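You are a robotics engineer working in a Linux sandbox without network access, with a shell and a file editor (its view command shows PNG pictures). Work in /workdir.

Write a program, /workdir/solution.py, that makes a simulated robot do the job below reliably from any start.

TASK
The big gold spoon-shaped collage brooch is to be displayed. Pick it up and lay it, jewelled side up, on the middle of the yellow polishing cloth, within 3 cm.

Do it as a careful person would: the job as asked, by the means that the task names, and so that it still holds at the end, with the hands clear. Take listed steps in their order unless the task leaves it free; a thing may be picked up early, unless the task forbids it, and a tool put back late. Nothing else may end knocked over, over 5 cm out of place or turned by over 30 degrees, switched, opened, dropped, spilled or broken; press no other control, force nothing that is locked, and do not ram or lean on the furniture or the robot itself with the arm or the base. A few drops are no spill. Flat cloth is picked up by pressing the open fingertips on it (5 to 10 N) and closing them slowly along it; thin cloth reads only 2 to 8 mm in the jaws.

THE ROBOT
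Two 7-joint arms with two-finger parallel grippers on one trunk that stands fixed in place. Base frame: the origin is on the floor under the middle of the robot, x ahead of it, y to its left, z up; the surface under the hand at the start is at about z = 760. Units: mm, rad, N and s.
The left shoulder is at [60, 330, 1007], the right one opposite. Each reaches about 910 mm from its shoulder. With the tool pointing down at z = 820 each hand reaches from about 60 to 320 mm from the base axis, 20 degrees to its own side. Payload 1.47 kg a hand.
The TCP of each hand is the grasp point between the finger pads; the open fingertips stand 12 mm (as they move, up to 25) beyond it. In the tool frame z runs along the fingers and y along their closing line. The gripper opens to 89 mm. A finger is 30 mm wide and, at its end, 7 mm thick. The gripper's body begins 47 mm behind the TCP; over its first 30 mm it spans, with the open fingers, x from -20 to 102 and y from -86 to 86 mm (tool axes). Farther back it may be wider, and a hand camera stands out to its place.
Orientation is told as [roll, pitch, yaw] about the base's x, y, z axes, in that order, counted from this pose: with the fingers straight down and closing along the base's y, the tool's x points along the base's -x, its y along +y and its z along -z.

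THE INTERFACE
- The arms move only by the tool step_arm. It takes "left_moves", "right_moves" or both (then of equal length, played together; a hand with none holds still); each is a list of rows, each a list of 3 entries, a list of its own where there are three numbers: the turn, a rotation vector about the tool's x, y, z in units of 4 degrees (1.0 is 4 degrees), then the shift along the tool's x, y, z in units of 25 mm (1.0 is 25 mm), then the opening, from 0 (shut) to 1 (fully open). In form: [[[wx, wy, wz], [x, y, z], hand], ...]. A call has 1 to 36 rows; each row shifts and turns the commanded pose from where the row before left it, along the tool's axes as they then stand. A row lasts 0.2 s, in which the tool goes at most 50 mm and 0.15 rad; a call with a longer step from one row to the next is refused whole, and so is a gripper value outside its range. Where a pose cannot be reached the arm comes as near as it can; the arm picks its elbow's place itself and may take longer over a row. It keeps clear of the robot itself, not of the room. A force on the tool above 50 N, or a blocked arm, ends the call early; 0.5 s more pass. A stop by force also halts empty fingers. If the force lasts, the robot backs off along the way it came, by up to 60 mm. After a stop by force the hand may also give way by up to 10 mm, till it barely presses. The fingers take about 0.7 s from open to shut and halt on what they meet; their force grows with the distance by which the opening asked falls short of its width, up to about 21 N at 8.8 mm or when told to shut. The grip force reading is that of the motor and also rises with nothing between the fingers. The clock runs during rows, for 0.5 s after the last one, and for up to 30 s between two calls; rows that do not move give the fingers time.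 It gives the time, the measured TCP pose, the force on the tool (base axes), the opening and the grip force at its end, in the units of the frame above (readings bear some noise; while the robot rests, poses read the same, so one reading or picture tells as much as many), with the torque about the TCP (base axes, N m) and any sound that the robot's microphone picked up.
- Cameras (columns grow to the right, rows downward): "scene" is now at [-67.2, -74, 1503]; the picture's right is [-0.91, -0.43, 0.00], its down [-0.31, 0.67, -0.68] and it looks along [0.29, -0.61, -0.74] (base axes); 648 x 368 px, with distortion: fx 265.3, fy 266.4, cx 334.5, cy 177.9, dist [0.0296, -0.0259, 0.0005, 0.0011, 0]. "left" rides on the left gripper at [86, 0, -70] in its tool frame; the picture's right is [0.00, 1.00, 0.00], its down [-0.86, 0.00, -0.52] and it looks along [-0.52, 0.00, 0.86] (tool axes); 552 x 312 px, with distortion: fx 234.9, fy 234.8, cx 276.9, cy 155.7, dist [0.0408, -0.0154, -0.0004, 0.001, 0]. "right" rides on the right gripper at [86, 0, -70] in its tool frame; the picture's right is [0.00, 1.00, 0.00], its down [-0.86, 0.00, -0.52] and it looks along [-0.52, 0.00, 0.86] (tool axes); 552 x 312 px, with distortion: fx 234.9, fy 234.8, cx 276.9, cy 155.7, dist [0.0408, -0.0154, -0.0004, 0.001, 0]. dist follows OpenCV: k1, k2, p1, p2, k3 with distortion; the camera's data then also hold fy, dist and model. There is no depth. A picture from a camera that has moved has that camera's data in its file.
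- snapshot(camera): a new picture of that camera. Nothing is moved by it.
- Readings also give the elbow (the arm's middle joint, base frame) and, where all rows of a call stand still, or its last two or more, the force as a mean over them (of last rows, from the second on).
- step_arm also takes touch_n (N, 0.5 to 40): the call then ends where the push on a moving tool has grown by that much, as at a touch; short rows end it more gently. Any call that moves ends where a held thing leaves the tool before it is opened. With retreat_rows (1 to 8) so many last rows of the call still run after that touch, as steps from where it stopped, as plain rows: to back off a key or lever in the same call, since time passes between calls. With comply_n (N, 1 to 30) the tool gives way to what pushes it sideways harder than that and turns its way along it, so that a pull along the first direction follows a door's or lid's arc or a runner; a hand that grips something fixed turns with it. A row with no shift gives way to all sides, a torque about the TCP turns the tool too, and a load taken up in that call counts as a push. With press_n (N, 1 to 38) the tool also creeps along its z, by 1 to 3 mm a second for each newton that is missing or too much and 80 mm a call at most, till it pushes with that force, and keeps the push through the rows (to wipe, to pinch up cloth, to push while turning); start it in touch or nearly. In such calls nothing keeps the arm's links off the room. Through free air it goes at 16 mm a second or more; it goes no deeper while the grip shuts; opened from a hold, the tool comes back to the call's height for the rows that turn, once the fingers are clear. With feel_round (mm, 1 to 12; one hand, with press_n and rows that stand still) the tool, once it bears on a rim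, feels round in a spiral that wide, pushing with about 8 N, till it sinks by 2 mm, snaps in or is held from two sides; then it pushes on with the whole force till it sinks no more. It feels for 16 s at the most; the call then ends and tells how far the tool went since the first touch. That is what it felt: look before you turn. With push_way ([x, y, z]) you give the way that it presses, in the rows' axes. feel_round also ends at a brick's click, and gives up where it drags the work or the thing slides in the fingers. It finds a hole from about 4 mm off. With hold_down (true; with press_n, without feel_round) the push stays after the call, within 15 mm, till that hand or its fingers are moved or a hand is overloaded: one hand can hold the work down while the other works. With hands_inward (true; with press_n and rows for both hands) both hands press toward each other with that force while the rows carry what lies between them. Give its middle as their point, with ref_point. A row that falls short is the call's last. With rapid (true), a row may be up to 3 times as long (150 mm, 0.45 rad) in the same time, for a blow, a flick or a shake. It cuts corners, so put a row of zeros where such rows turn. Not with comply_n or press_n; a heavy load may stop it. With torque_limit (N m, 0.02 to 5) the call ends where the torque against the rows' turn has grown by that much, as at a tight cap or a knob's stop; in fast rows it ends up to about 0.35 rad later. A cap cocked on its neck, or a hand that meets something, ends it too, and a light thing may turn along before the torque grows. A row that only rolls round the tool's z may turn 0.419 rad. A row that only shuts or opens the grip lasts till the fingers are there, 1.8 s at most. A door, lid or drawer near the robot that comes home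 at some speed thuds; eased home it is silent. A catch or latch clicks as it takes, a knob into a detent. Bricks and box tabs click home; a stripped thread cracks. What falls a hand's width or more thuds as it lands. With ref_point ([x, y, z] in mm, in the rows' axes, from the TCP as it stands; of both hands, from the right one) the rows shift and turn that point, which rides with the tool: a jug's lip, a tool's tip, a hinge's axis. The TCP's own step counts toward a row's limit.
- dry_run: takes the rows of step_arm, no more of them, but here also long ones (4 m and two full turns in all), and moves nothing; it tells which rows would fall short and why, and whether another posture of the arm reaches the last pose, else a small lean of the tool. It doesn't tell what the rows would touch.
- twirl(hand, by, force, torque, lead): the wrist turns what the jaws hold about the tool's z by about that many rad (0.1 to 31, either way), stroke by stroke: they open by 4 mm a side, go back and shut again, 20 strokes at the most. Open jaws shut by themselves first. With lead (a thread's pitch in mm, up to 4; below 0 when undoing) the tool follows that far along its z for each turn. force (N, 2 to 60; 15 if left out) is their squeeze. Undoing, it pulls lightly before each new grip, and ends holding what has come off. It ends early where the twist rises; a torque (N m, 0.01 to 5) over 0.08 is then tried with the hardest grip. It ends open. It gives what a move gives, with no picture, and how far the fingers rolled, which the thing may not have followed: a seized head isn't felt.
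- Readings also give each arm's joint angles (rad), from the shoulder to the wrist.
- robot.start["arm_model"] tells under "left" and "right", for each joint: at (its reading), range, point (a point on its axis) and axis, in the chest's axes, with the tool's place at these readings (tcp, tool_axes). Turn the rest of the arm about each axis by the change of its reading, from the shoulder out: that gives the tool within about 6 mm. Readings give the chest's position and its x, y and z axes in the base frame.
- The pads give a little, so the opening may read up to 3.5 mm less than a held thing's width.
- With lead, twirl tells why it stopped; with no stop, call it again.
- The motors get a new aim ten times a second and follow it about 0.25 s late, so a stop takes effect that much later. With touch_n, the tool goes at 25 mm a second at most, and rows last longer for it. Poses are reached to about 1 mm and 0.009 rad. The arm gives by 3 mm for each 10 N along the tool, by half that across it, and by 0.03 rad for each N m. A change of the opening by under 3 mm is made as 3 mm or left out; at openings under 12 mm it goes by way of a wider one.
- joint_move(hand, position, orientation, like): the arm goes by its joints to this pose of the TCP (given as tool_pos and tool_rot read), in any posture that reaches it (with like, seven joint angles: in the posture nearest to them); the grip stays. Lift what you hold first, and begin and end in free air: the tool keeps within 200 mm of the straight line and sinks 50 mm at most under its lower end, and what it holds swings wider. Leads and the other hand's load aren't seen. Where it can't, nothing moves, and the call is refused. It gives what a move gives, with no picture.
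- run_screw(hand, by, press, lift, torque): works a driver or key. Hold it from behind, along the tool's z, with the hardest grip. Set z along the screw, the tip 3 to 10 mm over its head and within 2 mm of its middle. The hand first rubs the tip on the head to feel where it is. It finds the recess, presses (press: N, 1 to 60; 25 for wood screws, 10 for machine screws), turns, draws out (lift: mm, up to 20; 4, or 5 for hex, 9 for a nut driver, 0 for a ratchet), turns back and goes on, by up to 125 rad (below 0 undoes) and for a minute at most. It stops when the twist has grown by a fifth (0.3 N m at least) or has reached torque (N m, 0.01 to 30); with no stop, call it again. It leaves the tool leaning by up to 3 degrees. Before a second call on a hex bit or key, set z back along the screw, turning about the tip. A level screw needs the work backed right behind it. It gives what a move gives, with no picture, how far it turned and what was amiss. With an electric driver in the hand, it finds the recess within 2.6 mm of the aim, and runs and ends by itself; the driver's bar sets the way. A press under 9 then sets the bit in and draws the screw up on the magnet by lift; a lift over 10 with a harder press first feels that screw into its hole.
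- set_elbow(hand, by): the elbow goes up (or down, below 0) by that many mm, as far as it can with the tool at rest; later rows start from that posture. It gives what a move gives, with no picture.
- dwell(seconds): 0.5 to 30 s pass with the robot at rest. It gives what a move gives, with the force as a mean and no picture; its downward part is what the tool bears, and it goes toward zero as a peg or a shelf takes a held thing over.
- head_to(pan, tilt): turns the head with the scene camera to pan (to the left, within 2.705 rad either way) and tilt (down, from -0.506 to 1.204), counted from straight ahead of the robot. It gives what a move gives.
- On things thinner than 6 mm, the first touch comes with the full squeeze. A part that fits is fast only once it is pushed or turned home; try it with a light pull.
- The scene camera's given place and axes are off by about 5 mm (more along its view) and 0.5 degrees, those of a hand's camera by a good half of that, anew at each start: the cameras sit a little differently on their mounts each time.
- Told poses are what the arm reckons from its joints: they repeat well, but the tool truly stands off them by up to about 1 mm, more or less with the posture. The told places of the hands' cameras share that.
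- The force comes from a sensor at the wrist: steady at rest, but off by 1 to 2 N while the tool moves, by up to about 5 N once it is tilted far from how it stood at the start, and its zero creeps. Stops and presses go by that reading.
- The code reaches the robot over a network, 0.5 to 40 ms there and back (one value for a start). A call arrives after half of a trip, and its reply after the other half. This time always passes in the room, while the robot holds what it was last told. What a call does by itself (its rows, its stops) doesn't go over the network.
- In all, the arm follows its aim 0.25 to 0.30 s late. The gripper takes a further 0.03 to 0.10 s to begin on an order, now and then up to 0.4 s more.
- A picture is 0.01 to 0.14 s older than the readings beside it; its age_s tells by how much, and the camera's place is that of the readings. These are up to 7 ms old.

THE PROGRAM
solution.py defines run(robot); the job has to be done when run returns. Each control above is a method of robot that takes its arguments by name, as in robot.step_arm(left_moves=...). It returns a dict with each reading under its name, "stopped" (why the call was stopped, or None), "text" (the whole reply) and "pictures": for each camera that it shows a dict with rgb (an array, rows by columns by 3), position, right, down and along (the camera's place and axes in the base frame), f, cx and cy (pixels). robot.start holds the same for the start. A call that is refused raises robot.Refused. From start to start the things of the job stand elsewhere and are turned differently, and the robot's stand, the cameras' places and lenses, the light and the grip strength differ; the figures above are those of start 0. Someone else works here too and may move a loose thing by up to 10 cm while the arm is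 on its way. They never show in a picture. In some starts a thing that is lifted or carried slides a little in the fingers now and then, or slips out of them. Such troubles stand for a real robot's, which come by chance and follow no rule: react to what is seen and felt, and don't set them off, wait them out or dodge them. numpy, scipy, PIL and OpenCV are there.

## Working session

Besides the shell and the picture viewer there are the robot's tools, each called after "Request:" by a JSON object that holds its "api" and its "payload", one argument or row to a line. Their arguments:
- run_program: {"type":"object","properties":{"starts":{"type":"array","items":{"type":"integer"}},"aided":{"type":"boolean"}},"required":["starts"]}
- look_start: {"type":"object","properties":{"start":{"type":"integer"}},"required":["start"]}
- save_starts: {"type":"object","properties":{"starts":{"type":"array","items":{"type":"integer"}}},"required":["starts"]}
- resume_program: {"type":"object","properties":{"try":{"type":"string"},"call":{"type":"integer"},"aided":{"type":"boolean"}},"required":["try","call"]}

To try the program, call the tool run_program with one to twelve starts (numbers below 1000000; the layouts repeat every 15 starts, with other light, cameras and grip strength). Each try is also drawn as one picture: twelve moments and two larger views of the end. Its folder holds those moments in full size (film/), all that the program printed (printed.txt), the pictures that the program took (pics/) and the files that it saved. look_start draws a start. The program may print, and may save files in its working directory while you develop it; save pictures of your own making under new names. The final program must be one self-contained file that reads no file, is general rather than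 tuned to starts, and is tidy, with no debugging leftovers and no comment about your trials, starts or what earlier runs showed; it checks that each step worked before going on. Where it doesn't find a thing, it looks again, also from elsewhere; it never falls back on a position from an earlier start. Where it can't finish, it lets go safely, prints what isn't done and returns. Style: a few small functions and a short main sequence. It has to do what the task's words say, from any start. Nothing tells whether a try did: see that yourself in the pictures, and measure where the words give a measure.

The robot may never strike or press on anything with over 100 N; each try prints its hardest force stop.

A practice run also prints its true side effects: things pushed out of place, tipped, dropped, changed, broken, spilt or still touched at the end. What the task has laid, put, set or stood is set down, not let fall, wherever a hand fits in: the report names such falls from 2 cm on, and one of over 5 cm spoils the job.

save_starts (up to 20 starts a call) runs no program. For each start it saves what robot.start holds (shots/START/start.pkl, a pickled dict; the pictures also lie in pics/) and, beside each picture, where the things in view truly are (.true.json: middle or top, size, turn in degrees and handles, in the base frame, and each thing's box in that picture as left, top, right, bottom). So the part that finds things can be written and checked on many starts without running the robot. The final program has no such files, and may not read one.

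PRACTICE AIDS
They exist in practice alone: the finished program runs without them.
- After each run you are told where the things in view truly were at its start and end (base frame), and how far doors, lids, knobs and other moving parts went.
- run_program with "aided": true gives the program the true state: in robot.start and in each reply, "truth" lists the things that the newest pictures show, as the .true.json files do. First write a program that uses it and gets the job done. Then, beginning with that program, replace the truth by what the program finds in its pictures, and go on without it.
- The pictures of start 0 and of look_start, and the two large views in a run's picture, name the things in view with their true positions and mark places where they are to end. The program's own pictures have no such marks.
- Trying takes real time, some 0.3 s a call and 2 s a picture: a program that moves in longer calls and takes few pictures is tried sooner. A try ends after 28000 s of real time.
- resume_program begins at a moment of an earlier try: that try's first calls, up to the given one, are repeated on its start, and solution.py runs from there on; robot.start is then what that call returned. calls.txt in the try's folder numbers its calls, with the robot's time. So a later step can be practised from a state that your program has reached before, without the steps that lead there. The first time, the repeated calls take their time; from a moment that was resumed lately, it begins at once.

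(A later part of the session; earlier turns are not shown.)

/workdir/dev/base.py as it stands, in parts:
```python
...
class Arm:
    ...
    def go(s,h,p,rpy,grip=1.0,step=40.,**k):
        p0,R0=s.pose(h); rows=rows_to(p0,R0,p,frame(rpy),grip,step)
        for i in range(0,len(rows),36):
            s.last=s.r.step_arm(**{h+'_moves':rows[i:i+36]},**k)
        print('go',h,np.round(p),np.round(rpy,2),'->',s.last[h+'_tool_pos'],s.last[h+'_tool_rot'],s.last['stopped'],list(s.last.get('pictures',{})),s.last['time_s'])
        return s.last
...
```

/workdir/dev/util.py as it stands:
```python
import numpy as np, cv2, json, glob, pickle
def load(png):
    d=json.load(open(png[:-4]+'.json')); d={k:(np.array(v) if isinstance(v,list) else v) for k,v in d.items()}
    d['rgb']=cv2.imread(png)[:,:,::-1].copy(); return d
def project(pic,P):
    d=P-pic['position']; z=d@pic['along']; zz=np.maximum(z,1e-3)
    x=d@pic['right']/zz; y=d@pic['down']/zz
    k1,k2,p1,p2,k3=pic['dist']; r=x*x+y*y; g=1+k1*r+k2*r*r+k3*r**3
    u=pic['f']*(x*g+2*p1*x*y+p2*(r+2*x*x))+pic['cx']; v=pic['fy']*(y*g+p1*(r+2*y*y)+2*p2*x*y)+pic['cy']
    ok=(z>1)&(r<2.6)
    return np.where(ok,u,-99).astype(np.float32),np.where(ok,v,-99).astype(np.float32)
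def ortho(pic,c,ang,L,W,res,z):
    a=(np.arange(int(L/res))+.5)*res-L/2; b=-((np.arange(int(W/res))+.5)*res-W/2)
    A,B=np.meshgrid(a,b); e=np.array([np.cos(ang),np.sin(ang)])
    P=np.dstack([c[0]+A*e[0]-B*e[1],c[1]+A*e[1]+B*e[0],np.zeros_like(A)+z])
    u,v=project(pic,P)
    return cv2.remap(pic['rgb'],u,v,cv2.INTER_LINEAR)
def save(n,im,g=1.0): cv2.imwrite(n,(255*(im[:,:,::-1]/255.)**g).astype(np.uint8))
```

```bash
cd /workdir/dev; python3 -c "
from util import *
for s in range(15,75):
    T={}
    for q in (s,s%15):
        T[q]={t['name']:t for c in ('scene','right','left') for t in json.load(open(f'../shots/{q}/pics/000_{c}.true.json'))['things']}
    for n in ('spoon brooch','polishing cloth'):
        if n not in T[s]: print(s,'no',n)
        elif T[s][n]['centre']!=T[s%15][n]['centre'] or T[s][n].get('yaw')!=T[s%15][n].get('yaw'): print(s,T[s][n],T[s%15][n])
ims=[]
for s in (7,13,2):
  L=pickle.load(open(f'../runs/004_start{s}/log.pkl','rb'))
  ims.append(np.hstack([l['pic']['rgb'] for l in L[:3]]))
L=pickle.load(open(f'../runs/004_start13/log.pkl','rb'))
ims.append(np.hstack([l['pic']['rgb'] for l in L if l['tag'] in ('pre','carry','end')]))
save('v.png',np.vstack(ims),0.8)
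"
```

```text
16 {'name': 'spoon brooch', 'centre': [618.0, -455.0, 770.0], 'size': [82.0, 175.0, 20.0], 'yaw': -90.0, 'tilt': 0, 'foot_top_z': [760.0, 780.0], 'box': [-3, 182, 64, 235]} {'name': 'spoon brooch', 'centre': [619.0, -455.0, 770.0], 'size': [82.0, 175.0, 20.0], 'yaw': -90.0, 'tilt': 0, 'foot_top_z': [760.0, 780.0], 'box': [-3, 151, 77, 229]}
17 {'name': 'spoon brooch', 'centre': [730.0, -432.0, 770.0], 'size': [82.0, 175.0, 20.0], 'yaw': -90.0, 'tilt': 0, 'foot_top_z': [760.0, 780.0], 'box': [15, 188, 93, 253]} {'name': 'spoon brooch', 'centre': [729.0, -432.0, 770.0], 'size': [82.0, 175.0, 20.0], 'yaw': -90.0, 'tilt': 0, 'foot_top_z': [760.0, 780.0], 'box': [6, 190, 85, 254]}
18 {'name': 'spoon brooch', 'centre': [512.0, -484.0, 770.0], 'size': [82.0, 175.0, 20.0], 'yaw': -90.0, 'tilt': 0, 'foot_top_z': [760.0, 780.0], 'box': [-3, 117, 55, 176]} {'name': 'spoon brooch', 'centre': [511.0, -484.0, 770.0], 'size': [82.0, 175.0, 20.0], 'yaw': -90.0, 'tilt': 0, 'foot_top_z': [760.0, 780.0], 'box': [-3, 123, 37, 175]}
28 {'name': 'spoon brooch', 'centre': [699.0, -487.0, 770.0], 'size': [82.0, 175.0, 20.0], 'yaw': -90.0, 'tilt': 0, 'foot_top_z': [760.0, 780.0], 'box': [29, 192, 92, 247]} {'name': 'spoon brooch', 'centre': [700.0, -487.0, 770.0], 'size': [82.0, 175.0, 20.0], 'yaw': -90.0, 'tilt': 0, 'foot_top_z': [760.0, 780.0], 'box': [-3, 208, 34, 247]}
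30 {'name': 'spoon brooch', 'centre': [676.0, -492.0, 770.0], 'size': [82.0, 175.0, 20.0], 'yaw': -90.0, 'tilt': 0, 'foot_top_z': [760.0, 780.0], 'box': [24, 183, 96, 244]} {'name': 'spoon brooch', 'centre': [677.0, -492.0, 770.0], 'size': [82.0, 175.0, 20.0], 'yaw': -90.0, 'tilt': 0, 'foot_top_z': [760.0, 780.0], 'box': [-3, 193, 77, 264]}
45 {'name': 'spoon brooch', 'centre': [676.0, -492.0, 770.0], 'size': [82.0, 175.0, 20.0], 'yaw': -90.0, 'tilt': 0, 'foot_top_z': [760.0, 780.0], 'box': [-3, 219, 59, 266]} {'name': 'spoon brooch', 'centre': [677.0, -492.0, 770.0], 'size': [82.0, 175.0, 20.0], 'yaw': -90.0, 'tilt': 0, 'foot_top_z': [760.0, 780.0], 'box': [-3, 193, 77, 264]}
46 {'name': 'spoon brooch', 'centre': [618.0, -455.0, 770.0], 'size': [82.0, 175.0, 20.0], 'yaw': -90.0, 'tilt': 0, 'foot_top_z': [760.0, 780.0], 'box': [6, 141, 101, 226]} {'name': 'spoon brooch', 'centre': [619.0, -455.0, 770.0], 'size': [82.0, 175.0, 20.0], 'yaw': -90.0, 'tilt': 0, 'foot_top_z': [760.0, 780.0], 'box': [-3, 151, 77, 229]}
53 {'name': 'spoon brooch', 'centre': [623.0, -480.0, 770.0], 'size': [82.0, 175.0, 20.0], 'yaw': -90.0, 'tilt': 0, 'foot_top_z': [760.0, 780.0], 'box': [-3, 191, 44, 237]} {'name': 'spoon brooch', 'centre': [624.0, -480.0, 770.0], 'size': [82.0, 175.0, 20.0], 'yaw': -90.0, 'tilt': 0, 'foot_top_z': [760.0, 780.0], 'box': [15, 159, 94, 228]}
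61 {'name': 'spoon brooch', 'centre': [618.0, -455.0, 770.0], 'size': [82.0, 175.0, 20.0], 'yaw': -90.0, 'tilt': 0, 'foot_top_z': [760.0, 780.0], 'box': [-3, 169, 78, 247]} {'name': 'spoon brooch', 'centre': [619.0, -455.0, 770.0], 'size': [82.0, 175.0, 20.0], 'yaw': -90.0, 'tilt': 0, 'foot_top_z': [760.0, 780.0], 'box': [-3, 151, 77, 229]}
62 {'name': 'spoon brooch', 'centre': [730.0, -432.0, 770.0], 'size': [82.0, 175.0, 20.0], 'yaw': -90.0, 'tilt': 0, 'foot_top_z': [760.0, 780.0], 'box': [9, 201, 93, 269]} {'name': 'spoon brooch', 'centre': [729.0, -432.0, 770.0], 'size': [82.0, 175.0, 20.0], 'yaw': -90.0, 'tilt': 0, 'foot_top_z': [760.0, 780.0], 'box': [6, 190, 85, 254]}
63 {'name': 'spoon brooch', 'centre': [512.0, -484.0, 770.0], 'size': [82.0, 175.0, 20.0], 'yaw': -90.0, 'tilt': 0, 'foot_top_z': [760.0, 780.0], 'box': [-3, 155, 15, 186]} {'name': 'spoon brooch', 'centre': [511.0, -484.0, 770.0], 'size': [82.0, 175.0, 20.0], 'yaw': -90.0, 'tilt': 0, 'foot_top_z': [760.0, 780.0], 'box': [-3, 123, 37, 175]}
68 {'name': 'spoon brooch', 'centre': [623.0, -480.0, 770.0], 'size': [82.0, 175.0, 20.0], 'yaw': -90.0, 'tilt': 0, 'foot_top_z': [760.0, 780.0]} {'name': 'spoon brooch', 'centre': [624.0, -480.0, 770.0], 'size': [82.0, 175.0, 20.0], 'yaw': -90.0, 'tilt': 0, 'foot_top_z': [760.0, 780.0], 'box': [15, 159, 94, 228]}
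69 {'name': 'spoon brooch', 'centre': [557.0, -121.0, 770.0], 'size': [82.0, 175.0, 20.0], 'yaw': -90.0, 'tilt': 0, 'foot_top_z': [760.0, 780.0], 'box': [186, 108, 258, 217]} {'name': 'spoon brooch', 'centre': [558.0, -121.0, 770.0], 'size': [82.0, 175.0, 20.0], 'yaw': -90.0, 'tilt': 0, 'foot_top_z': [760.0, 780.0], 'box': [176, 108, 249, 215]}
```

View /workdir/dev/v.png

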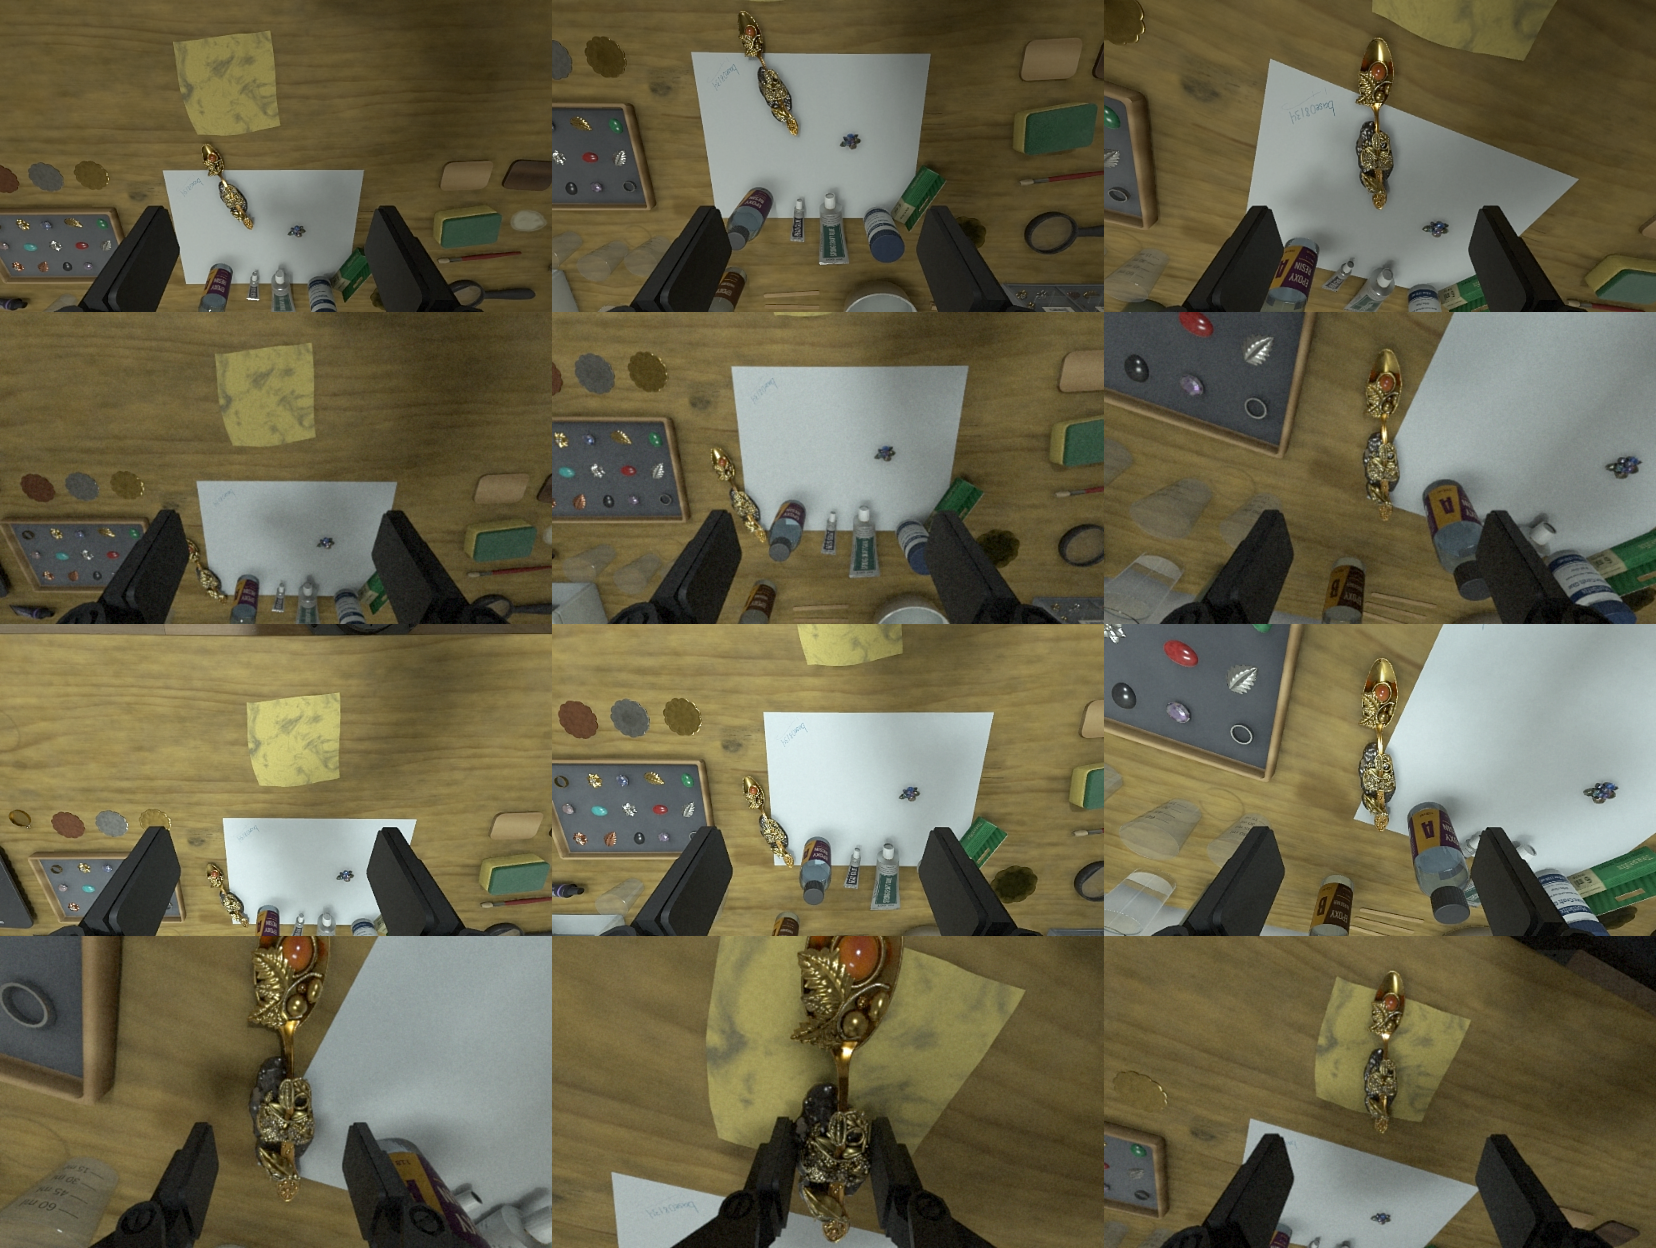

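```bash
cd /workdir/dev; cat > data.py <<'E'
from util import *
import os
def dataset(kinds=('right','left','log')):
    D=[]
    for d in sorted(glob.glob('../shots/*'),key=lambda x:int(x.split('/')[-1])):
        s=int(d.split('/')[-1]); st=pickle.load(open(d+'/start.pkl','rb'))
        T={t['name']:t for c in ('scene','right','left') for t in json.load(open(f'{d}/pics/000_{c}.true.json'))['things']}
        for c in ('right','left','scene'):
            if c in kinds: D.append(dict(name=f'{s}{c}',tag=c,pic=st['pictures'][c],b=T['spoon brooch'],c=T['polishing cloth']))
    if 'log' in kinds:
        for f in sorted(glob.glob('../runs/*/log.pkl')):
            for i,l in enumerate(pickle.load(open(f,'rb'))):
                l['name']=f.split('/')[2].replace('start','')+f':{i}'+l['tag']; D.append(l)
    return D
def bpose(l): return np.array(l['b']['centre'][:2]),np.radians(l['b']['yaw']+90)+0.39
def bpoints(l):
    c,a=bpose(l); e=np.array([np.cos(a),np.sin(a)]); n=np.array([-e[1],e[0]])
    return np.array([[*(c+s*e+t*n),770] for s in (-90,-60,-30,0,30,60,90) for t in (-15,10)])
def seen(pic,P):
    u,v=project(pic,P); ok=(u>2)&(u<549)&(v>2)&(v<309)
    du=np.abs(u-277); fing=(v>200)&(du>80)&(du<125+(v-200)*0.8)
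    return (ok&~fing).mean()
E
cat > f1.py <<'E'
from data import *
D=dataset()
def feats(pic):
    im=ortho(pic,(550,-330),np.pi/2,800,700,2,770).astype(np.float32)
    lg=np.log(im+8); L=np.log(im.mean(2)+8)
    L=cv2.GaussianBlur(L,(0,0),0.8)
    gx=cv2.Sobel(L,cv2.CV_32F,1,0)/8; gy=cv2.Sobel(L,cv2.CV_32F,0,1)/8
    B=lambda a,s=2.0:cv2.GaussianBlur(a,(0,0),s)
    a,b,c=B(gx*gx),B(gx*gy),B(gy*gy)
    lam=np.sqrt(np.maximum((a+c)/2-np.sqrt((a-c)**2/4+b*b),0))
    rg=B(lg[...,0]-lg[...,1],1); gb=B(lg[...,1]-lg[...,2],1)
    g=lambda x:np.dstack([np.clip(x,0,1)*255]*3)
    return np.hstack([np.clip(im*1.3,0,255),g(lam/0.08),g((rg+0.1)/0.5),g((gb+0.1)/1.1)])
names=['8right','11right','13left','004_13:1over']
save('v.png',np.vstack([feats([l for l in D if l['name']==n][0]['pic']) for n in names]))
E
python3 f1.py
```

```text
(no output)
```

View /workdir/dev/v.png

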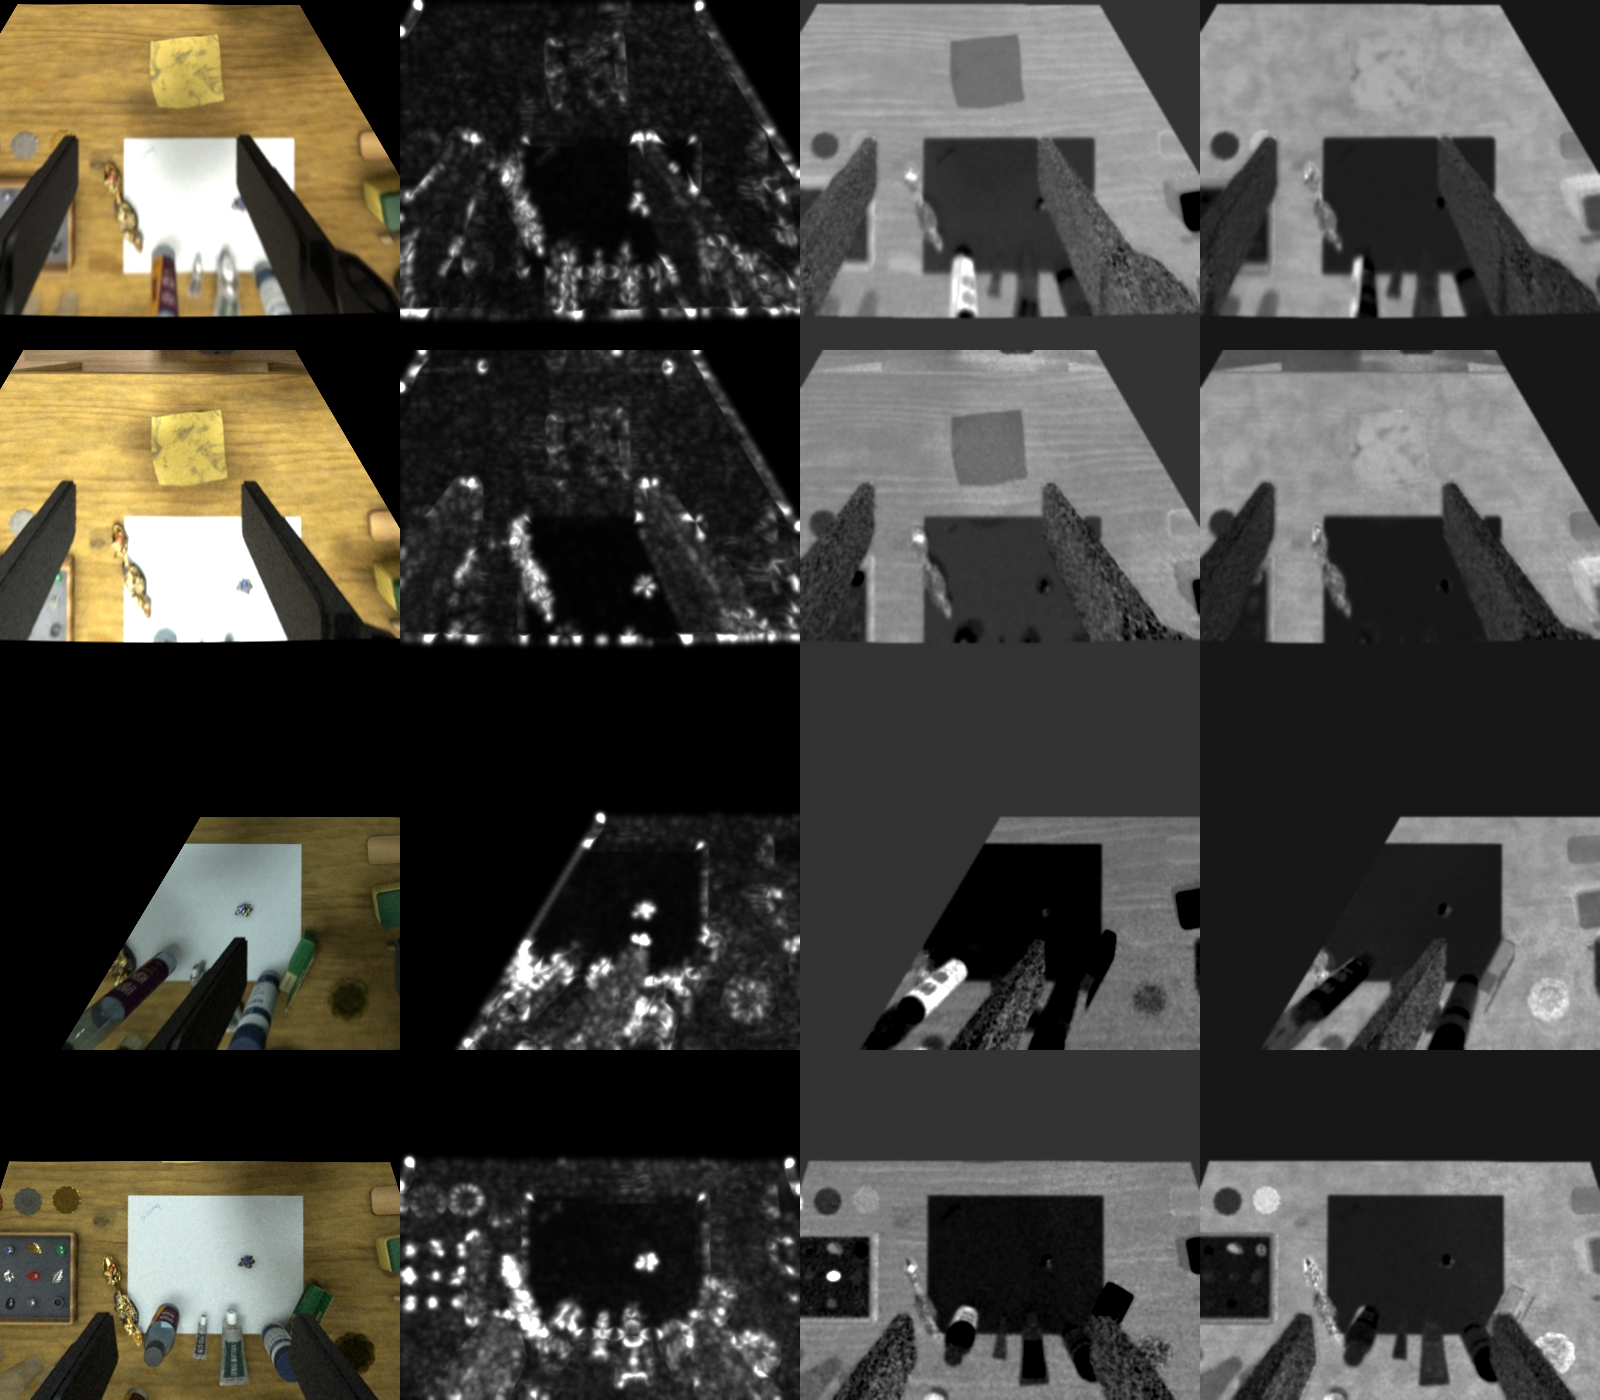

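```bash
cd /workdir/dev; cat > f2.py <<'E'
from data import *
D=dataset(('right','log'))
R=[]
for l in D:
    pic=l['pic']; im=cv2.GaussianBlur(pic['rgb'].astype(np.float32),(0,0),1); lg=np.log(im+4); rg=lg[...,0]-lg[...,1]; gb=lg[...,1]-lg[...,2]
    def at(c,r,z=761):
        P=np.array([[c[0]+a,c[1]+b,z] for a in np.linspace(-r,r,9) for b in np.linspace(-r,r,9)])
        u,v=project(pic,P); ok=(u>0)&(u<551)&(v>0)&(v<200)
        if ok.mean()<0.5: return np.array([np.nan]*3)
        u=u[ok].astype(int);v=v[ok].astype(int); return np.array([np.median(rg[v,u]),np.median(gb[v,u]),np.median(im[v,u,0])])
    c=np.array(l['c']['centre'][:2]); m=gb>0.3
    w=np.array([np.median(rg[m]),np.median(gb[m]),np.median(im[m][:,0])])
    b,a=bpose(l); e=np.array([np.cos(a),np.sin(a)])
    R.append(np.r_[w,at(c,50)-w,at(c+[250,50],60)-w,at(b-68*e,2,772)-w,at(b+20*e,10,775)-w])
    if '004_13' in l['name'] or '004_2:' in l['name'] and len(R)%3==0: print(l['name'],np.round(R[-1][:6],2))
R=np.array(R); np.set_printoptions(suppress=True,linewidth=200,precision=2)
print('wood cloth paper bead cluster')
for p in (0,5,50,95,100): print(p,np.nanpercentile(R[:75],p,axis=0))
for p in (0,5,50,95,100): print(p,np.nanpercentile(R[75:],p,axis=0))
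E
python3 f2.py
```

```text
004_13:0over [ 1.600e-01  6.100e-01  7.768e+01 -9.000e-02  3.000e-02  5.123e+01]
004_13:1over [ 0.16  0.6  81.14   nan   nan   nan]
004_13:2close [ 0.16  0.59 79.13   nan   nan   nan]
004_13:3pre [ 0.16  0.59 85.27   nan   nan   nan]
004_13:4shut [ 0.16  0.6  73.88   nan   nan   nan]
004_13:5lift [ 0.16  0.59 81.11   nan   nan   nan]
004_13:6carry [ 1.500e-01  6.100e-01  8.716e+01 -8.000e-02  3.000e-02  9.210e+00]
004_13:7down [ 1.400e-01  6.200e-01  7.789e+01 -7.000e-02  1.000e-02  4.840e+00]
004_13:8end [ 1.600e-01  6.100e-01  8.078e+01 -9.000e-02  2.000e-02  2.098e+01]
004_2:2close [  0.13   0.57 114.37    nan    nan    nan]
004_2:5lift [  0.13   0.58 115.35    nan    nan    nan]
004_2:8end [ 1.3000e-01  5.8000e-01  1.1353e+02 -9.0000e-02  3.0000e-02  2.3830e+01]
004_2:11shut [  0.13   0.57 128.92    nan    nan    nan]
004_2:14down [ 1.1000e-01  5.9000e-01  1.0021e+02 -7.0000e-02  3.0000e-02 -1.3250e+01]
wood cloth paper bead cluster
0 [  0.13   0.54  65.39  -0.11   0.01   4.19  -0.25  -0.62  30.04  -0.07  -0.33 -33.98  -0.09  -0.22 -34.87]
5 [  0.15   0.56  71.29  -0.1    0.02   7.64  -0.25  -0.61  32.63  -0.01  -0.24 -27.77  -0.08  -0.21 -30.2 ]
50 [  0.18   0.6   96.45  -0.09   0.04  31.67  -0.24  -0.59  45.84   0.26  -0.04   1.57  -0.07  -0.16 -13.58]
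95 [  0.22   0.65 161.67  -0.08   0.06  54.54  -0.22  -0.56  72.29   0.36   0.21  38.6   -0.05  -0.11  12.58]
100 [  0.24   0.71 215.99  -0.06   0.08  57.66  -0.15  -0.55  78.78   0.4    0.29  63.73  -0.05  -0.08  18.52]
0 [  0.05   0.57  50.32  -0.1    0.01 -13.25  -0.25  -0.63  22.9    0.08  -0.31 -29.61  -0.13  -0.34 -68.83]
5 [  0.13   0.57  55.12  -0.1    0.01  -8.53  -0.25  -0.63  31.22   0.24  -0.18  -3.93  -0.09  -0.24 -54.29]
50 [ 0.16  0.62 75.   -0.09  0.02 13.58 -0.24 -0.6  78.07  0.48  0.18 26.57 -0.07 -0.16 -8.36]
95 [  0.22   0.73 126.71  -0.07   0.04  55.72  -0.22  -0.55  98.38   0.62   0.6   58.04  -0.05  -0.09  19.82]
100 [  0.22   0.76 129.    -0.02   0.04  59.84  -0.22  -0.55 101.47   0.66   0.66  71.72  -0.04  -0.07  27.79]
```

```bash
cd /workdir/dev; cat > vis.py <<'E'
import cv2, numpy as np
BENCH_Z=760.0
CELL=2.0
BOWL,NECK,BACKING,HANDLE=(-62,-2,30,16),(-24,-2,14,4),(26,-5,42,20),(76,-2,22,10)
BEAD=(-68,0,6,6)
CLOTH_SIDE=139.0
def blur(a,s): return cv2.GaussianBlur(a,(0,0),s)
def ramp(x,lo,hi): return np.clip((x-lo)/(hi-lo),0,1)
def project(pic,points):
    d=points-pic['position']; depth=np.maximum(d@pic['along'],1e-3)
    x,y=d@pic['right']/depth,d@pic['down']/depth
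    k1,k2,p1,p2,k3=pic['dist']; r=np.minimum(x*x+y*y,2.5); g=1+r*(k1+r*(k2+r*k3))
    u=pic['f']*(x*g+2*p1*x*y+p2*(r+2*x*x))+pic['cx']; v=pic['fy']*(y*g+p1*(r+2*y*y)+2*p2*x*y)+pic['cy']
    return u.astype(np.float32),v.astype(np.float32)
def hues(rgb):
    lg=np.log(blur(rgb.astype(np.float32),1)+4)
    return np.dstack([lg[...,0]-lg[...,1],lg[...,1]-lg[...,2]])
def wood_hue(pic):
    h=hues(pic['rgb']); return np.median(h[h[...,1]>0.3],axis=0)
class TopView:
    def __init__(s,pic,wood,centre,reach,z):
        t=np.arange(-reach,reach+CELL,CELL); s.grid=np.dstack(np.meshgrid(centre[0]+t,centre[1]+t,indexing='ij'))
        u,v=project(pic,np.dstack([s.grid,np.full(s.grid.shape[:2],z)]))
        rgb=pic['rgb'].astype(np.float32)
        dist=(np.r_[centre,z]-pic['position'])@pic['along']
        sig=0.4*CELL*pic['f']/max(dist,50)
        im=cv2.remap(blur(rgb,sig),u,v,cv2.INTER_LINEAR,borderMode=cv2.BORDER_REPLICATE)
        s.im=im
        s.seen=((u>1)&(u<rgb.shape[1]-2)&(v>1)&(v<rgb.shape[0]-2)).astype(np.float32)
        s.red,s.yellow=np.moveaxis(hues(im)-wood,2,0)
        L=blur(np.log(im.mean(2)+8),0.6); gx,gy=np.gradient(L)
        a,b,c=[blur(q,1.5) for q in (gx*gx,gx*gy,gy*gy)]
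        s.glitter=np.sqrt(np.maximum((a+c)/2-np.hypot((a-c)/2,b),0))
def axes(radius,angle):
    t=np.arange(-radius,radius+CELL,CELL); x,y=np.meshgrid(t,t,indexing='ij')
    return x*np.cos(angle)+y*np.sin(angle),y*np.cos(angle)-x*np.sin(angle)
def oval(a,b,part,grow=0): return ((a-part[0])/(part[2]+grow))**2+((b-part[1])/(part[3]+grow))**2<=1
def mean_over(m,mask): return cv2.filter2D(m,-1,(mask/mask.sum()).astype(np.float32),borderType=cv2.BORDER_CONSTANT)
def best(view,score,angles):
    top=(-9,None,None)
    for an in angles:
        sc=score(an); i=np.unravel_index(sc.argmax(),sc.shape)
        if sc[i]>top[0]: top=(float(sc[i]),view.grid[i],an)
    return top
P=dict(g0=0.02,g1=0.06,y0=-0.5,y1=-0.3,wb=0.35,wr=0.7)
def brooch_scorer(view):
    gl=(ramp(view.glitter,P['g0'],P['g1'])*view.seen).astype(np.float32)
    gold=(gl*ramp(blur(view.yellow,1),P['y0'],P['y1'])*ramp(blur(view.red,1),-0.25,-0.15)).astype(np.float32)
    coral=(ramp(view.red-blur(view.red,5),0.03,0.2)*ramp(view.red,0.03,0.2)*view.seen).astype(np.float32)
    def score(an):
        a,b=axes(120,an); parts=(BOWL,NECK,BACKING,HANDLE)
        body=lambda g:np.any([oval(a,b,p,g) for p in parts],0)
        inside=mean_over(gold,body(0)); ring=mean_over(gl,body(18)&~body(6))
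        return (inside-P['wr']*ring)*(1-P['wb']+P['wb']*mean_over(coral,oval(a,b,BEAD)))
    return score
E
cat > t1.py <<'E'
from data import *
import vis,time,sys
from multiprocessing import Pool
cv2.setNumThreads(1)
D=dataset(('right','left','log'))
def one(i):
    l=D[i]; pic=l['pic']; vf=seen(pic,bpoints(l))
    if l['tag'] in('shut','lift','down','carry'): return None
    if l['tag'] in('right','left') and i%3: return None
    w=vis.wood_hue(pic); c,a=bpose(l)
    v=vis.TopView(pic,w,(560,-330),400,770); sc=vis.brooch_scorer(v)
    near=np.linalg.norm(v.grid-c,axis=2)<40
    bt=(-9,);bf=(-9,);bfl=(-9,)
    for an in np.radians(np.arange(0,360,7.5))+0.39:
        s=sc(an); da=(an-a+np.pi)%(2*np.pi)-np.pi
        t=np.where(near,s,-9); j=np.unravel_index(t.argmax(),t.shape)
        if abs(da)<0.4: bt=max(bt,(t[j],*(v.grid[j]-c),da))
        else: bfl=max(bfl,(t[j],da))
        t=np.where(np.linalg.norm(v.grid-c,axis=2)<120,-9,s); j=np.unravel_index(t.argmax(),t.shape); bf=max(bf,(t[j],*v.grid[j]))
    return l['name'],l['tag'],vf,bt,bfl,bf
if __name__=='__main__':
    t=time.time(); R=[r for r in Pool(2).map(one,range(len(D))) if r]; print(time.time()-t)
    np.set_printoptions(suppress=True,precision=2,linewidth=200)
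    for tag in sorted({r[1] for r in R}):
        A=np.array([[*r[3],r[3][0]-r[4][0]] for r in R if r[1]==tag and (r[2]>0.9 or tag=='pre')]); F=np.array([r[5][0] for r in R if r[1]==tag])
        print(tag,len(A),'true min/med',A.min(0),np.median(A,0),'max',A.max(0),'false max',F.max().round(2),np.median(F).round(2))
    for r in sorted(R,key=lambda r:-r[5][0])[:5]: print('F',r[0],np.array(r[5]))
    for r in sorted([r for r in R if r[2]>0.9],key=lambda r:r[3][0])[:6]: print('T',r[0],round(r[2],2),np.array(r[3]),np.array(r[4]),np.array(r[5]))
E
python3 t1.py
```

```text
131.4533040523529
close 10 true min/med [ 0.66 -4.   -1.   -0.03  0.26] [0.76 0.   0.   0.   0.29] max [0.83 1.   5.   0.05 0.37] false max 0.22 0.2
end 6 true min/med [ 0.8  -5.   -1.   -0.04  0.31] [ 0.87 -1.    0.   -0.02  0.38] max [0.9  2.   6.   0.05 0.41] false max 0.22 0.21
left 9 true min/med [ 0.56 -2.   -5.   -0.13  0.15] [0.74 2.   3.   0.   0.31] max [ 0.82  5.   11.    0.    0.38] false max 0.23 0.19
lost 1 true min/med [ 0.7   1.    0.   -0.02  0.29] [ 0.7   1.    0.   -0.02  0.29] max [ 0.7   1.    0.   -0.02  0.29] false max 0.19 0.16
over 7 true min/med [ 0.72 -5.   -2.    0.    0.3 ] [ 0.8  -1.   -1.    0.    0.34] max [0.84 1.   2.   0.   0.37] false max 0.31 0.25
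pre 10 true min/med [ 0.57 -4.    0.   -0.02  0.21] [0.62 0.   1.   0.   0.24] max [0.73 3.   3.   0.1  0.3 ] false max 0.15 0.13
right 22 true min/med [  0.41 -10.    -6.     0.     0.11] [ 0.78 -2.5   0.    0.    0.31] max [0.84 4.   4.   0.   0.4 ] false max 0.33 0.22
F 0right [   0.33  552.   -552.  ]
F 45right [   0.32  556.   -552.  ]
F 004_0:1over [   0.31  554.   -548.  ]
F 30right [   0.31  550.   -552.  ]
F 15right [   0.31  550.   -550.  ]
T 60right 1.0 [ 0.41 -5.    2.    0.  ] [ 0.29 -3.14] [   0.19  550.   -552.  ]
T 28left 1.0 [ 0.56 -1.   -5.   -0.13] [0.41 3.01] [   0.19  568.   -494.  ]
T 18right 1.0 [0.57 4.   2.   0.  ] [ 0.41 -3.14] [   0.2  390.  -526. ]
T 42right 1.0 [0.6 1.  2.  0. ] [ 0.41 -3.14] [   0.24  506.   -588.  ]
T 43left 1.0 [ 0.61 -2.   -1.   -0.13] [0.46 3.01] [   0.21  570.   -490.  ]
T 57right 1.0 [ 0.64 -9.    4.    0.  ] [ 0.37 -3.14] [   0.2  504.  -586. ]
```

```bash
cd /workdir/dev; cat >> vis.py <<'E'
def cloth_scorer(view):
    plain=(1-ramp(view.glitter,0.03,0.06))*ramp(view.yellow,-0.35,-0.2)*view.seen
    cloth=(plain*ramp(view.red,-0.035,-0.065)*ramp(view.red,-0.2,-0.15)).astype(np.float32)
    wood=(plain*ramp(view.red,-0.05,-0.02)).astype(np.float32)
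    view.dbg=cloth-wood
    def score(an):
        a,b=axes(120,an); edge=np.maximum(abs(a),abs(b))-CLOTH_SIDE/2
        return mean_over(cloth-wood,edge<=0)-0.5*mean_over(cloth,(edge>0)&(edge<15))
    return score
E
cat > t2.py <<'E'
from data import *
import vis,time,sys
from multiprocessing import Pool
cv2.setNumThreads(1)
D=dataset(('right','left','log'))
def one(i):
    l=D[i]; pic=l['pic']; c=np.array(l['c']['centre'][:2]); vf=seen(pic,np.array([[c[0]+a,c[1]+b,761] for a in np.linspace(-65,65,6) for b in np.linspace(-65,65,6)]))
    if 'log' in l['name'] or ':' in l['name']: w=vis.wood_hue([x for x in D if x['name'].startswith(l['name'].split(':')[0]+':')][0]['pic'])
    else: w=vis.wood_hue(pic)
    v=vis.TopView(pic,w,(500,-330),350,761); sc=vis.cloth_scorer(v)
    d=np.linalg.norm(v.grid-c,axis=2)
    bt=(-9,);bf=(-9,)
    for an in np.radians(np.arange(0,90,7.5)):
        s=sc(an)
        t=np.where(d<120,s,-9); j=np.unravel_index(t.argmax(),t.shape); bt=max(bt,(t[j],*(v.grid[j]-c),an))
        t=np.where(d<150,-9,s); j=np.unravel_index(t.argmax(),t.shape); bf=max(bf,(t[j],*v.grid[j]))
    return l['name'],l['tag'],vf,bt,bf
if __name__=='__main__':
    t=time.time(); R=[r for r in Pool(2).map(one,range(len(D))) if r]; print(time.time()-t)
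    np.set_printoptions(suppress=True,precision=2,linewidth=200)
    for tag in sorted({r[1] for r in R}):
        A=np.array([r[3] for r in R if r[1]==tag and (r[2]>0.9 or tag in('carry','down') and r[2]>0.5)]); F=np.array([r[4][0] for r in R if r[1]==tag])
        if len(A): print(tag,len(A),'true min/med',A.min(0),np.median(A,0),'max',A.max(0),'false max',F.max().round(2),np.median(F).round(2))
    for r in sorted(R,key=lambda r:-r[4][0])[:3]: print('F',r[0],np.array(r[4]))
    for r in sorted([r for r in R if r[3][0]>0.3],key=lambda r:-np.hypot(*r[3][1:3]))[:8]: print('T',r[0],round(r[2],2),np.array(r[3]))
E
python3 t2.py
```

```text
34.03569459915161
carry 6 true min/med [ 0.44 -6.   -5.    0.13] [ 0.47 -1.   -2.    0.13] max [0.51 2.   1.   0.13] false max 0.12 0.04
down 7 true min/med [  0.44 -10.    -7.     0.  ] [ 0.46  0.   -3.    0.13] max [ 0.74 12.    0.    0.26] false max 0.07 0.04
end 7 true min/med [ 0.6 -6.  -5.   0. ] [ 0.65  0.   -3.    0.13] max [0.86 4.   1.   0.13] false max 0.01 0.01
left 2 true min/med [ 0.88 -4.   -1.    0.13] [ 0.91 -4.    0.    0.13] max [ 0.93 -4.    1.    0.13] false max 0.21 0.05
over 6 true min/med [ 0.88 -6.   -5.    0.13] [ 0.89 -2.   -2.    0.13] max [0.91 0.   5.   0.13] false max 0.05 0.01
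right 46 true min/med [ 0.84 -6.   -7.    0.  ] [0.91 0.   1.   0.13] max [0.93 4.   7.   0.13] false max 0.13 0.05
F 44left [   0.21  782.   -320.  ]
F 59left [   0.19  736.   -332.  ]
F 65left [   0.19  772.   -270.  ]
T 004_2:7down 0.72 [ 0.74 12.    0.    0.26]
T 48left 0.5 [  0.41   4.   -11.     0.13]
T 004_10:7down 0.83 [  0.46 -10.    -5.     0.  ]
T 51left 0.44 [ 0.5  10.   -3.    0.13]
T 16right 0.67 [ 0.6   8.   -5.    0.13]
T 8left 0.81 [0.84 2.   9.   0.13]
T 65right 0.83 [ 0.85  8.   -3.    0.13]
T 38right 0.83 [ 0.8   4.   -7.    0.13]
```

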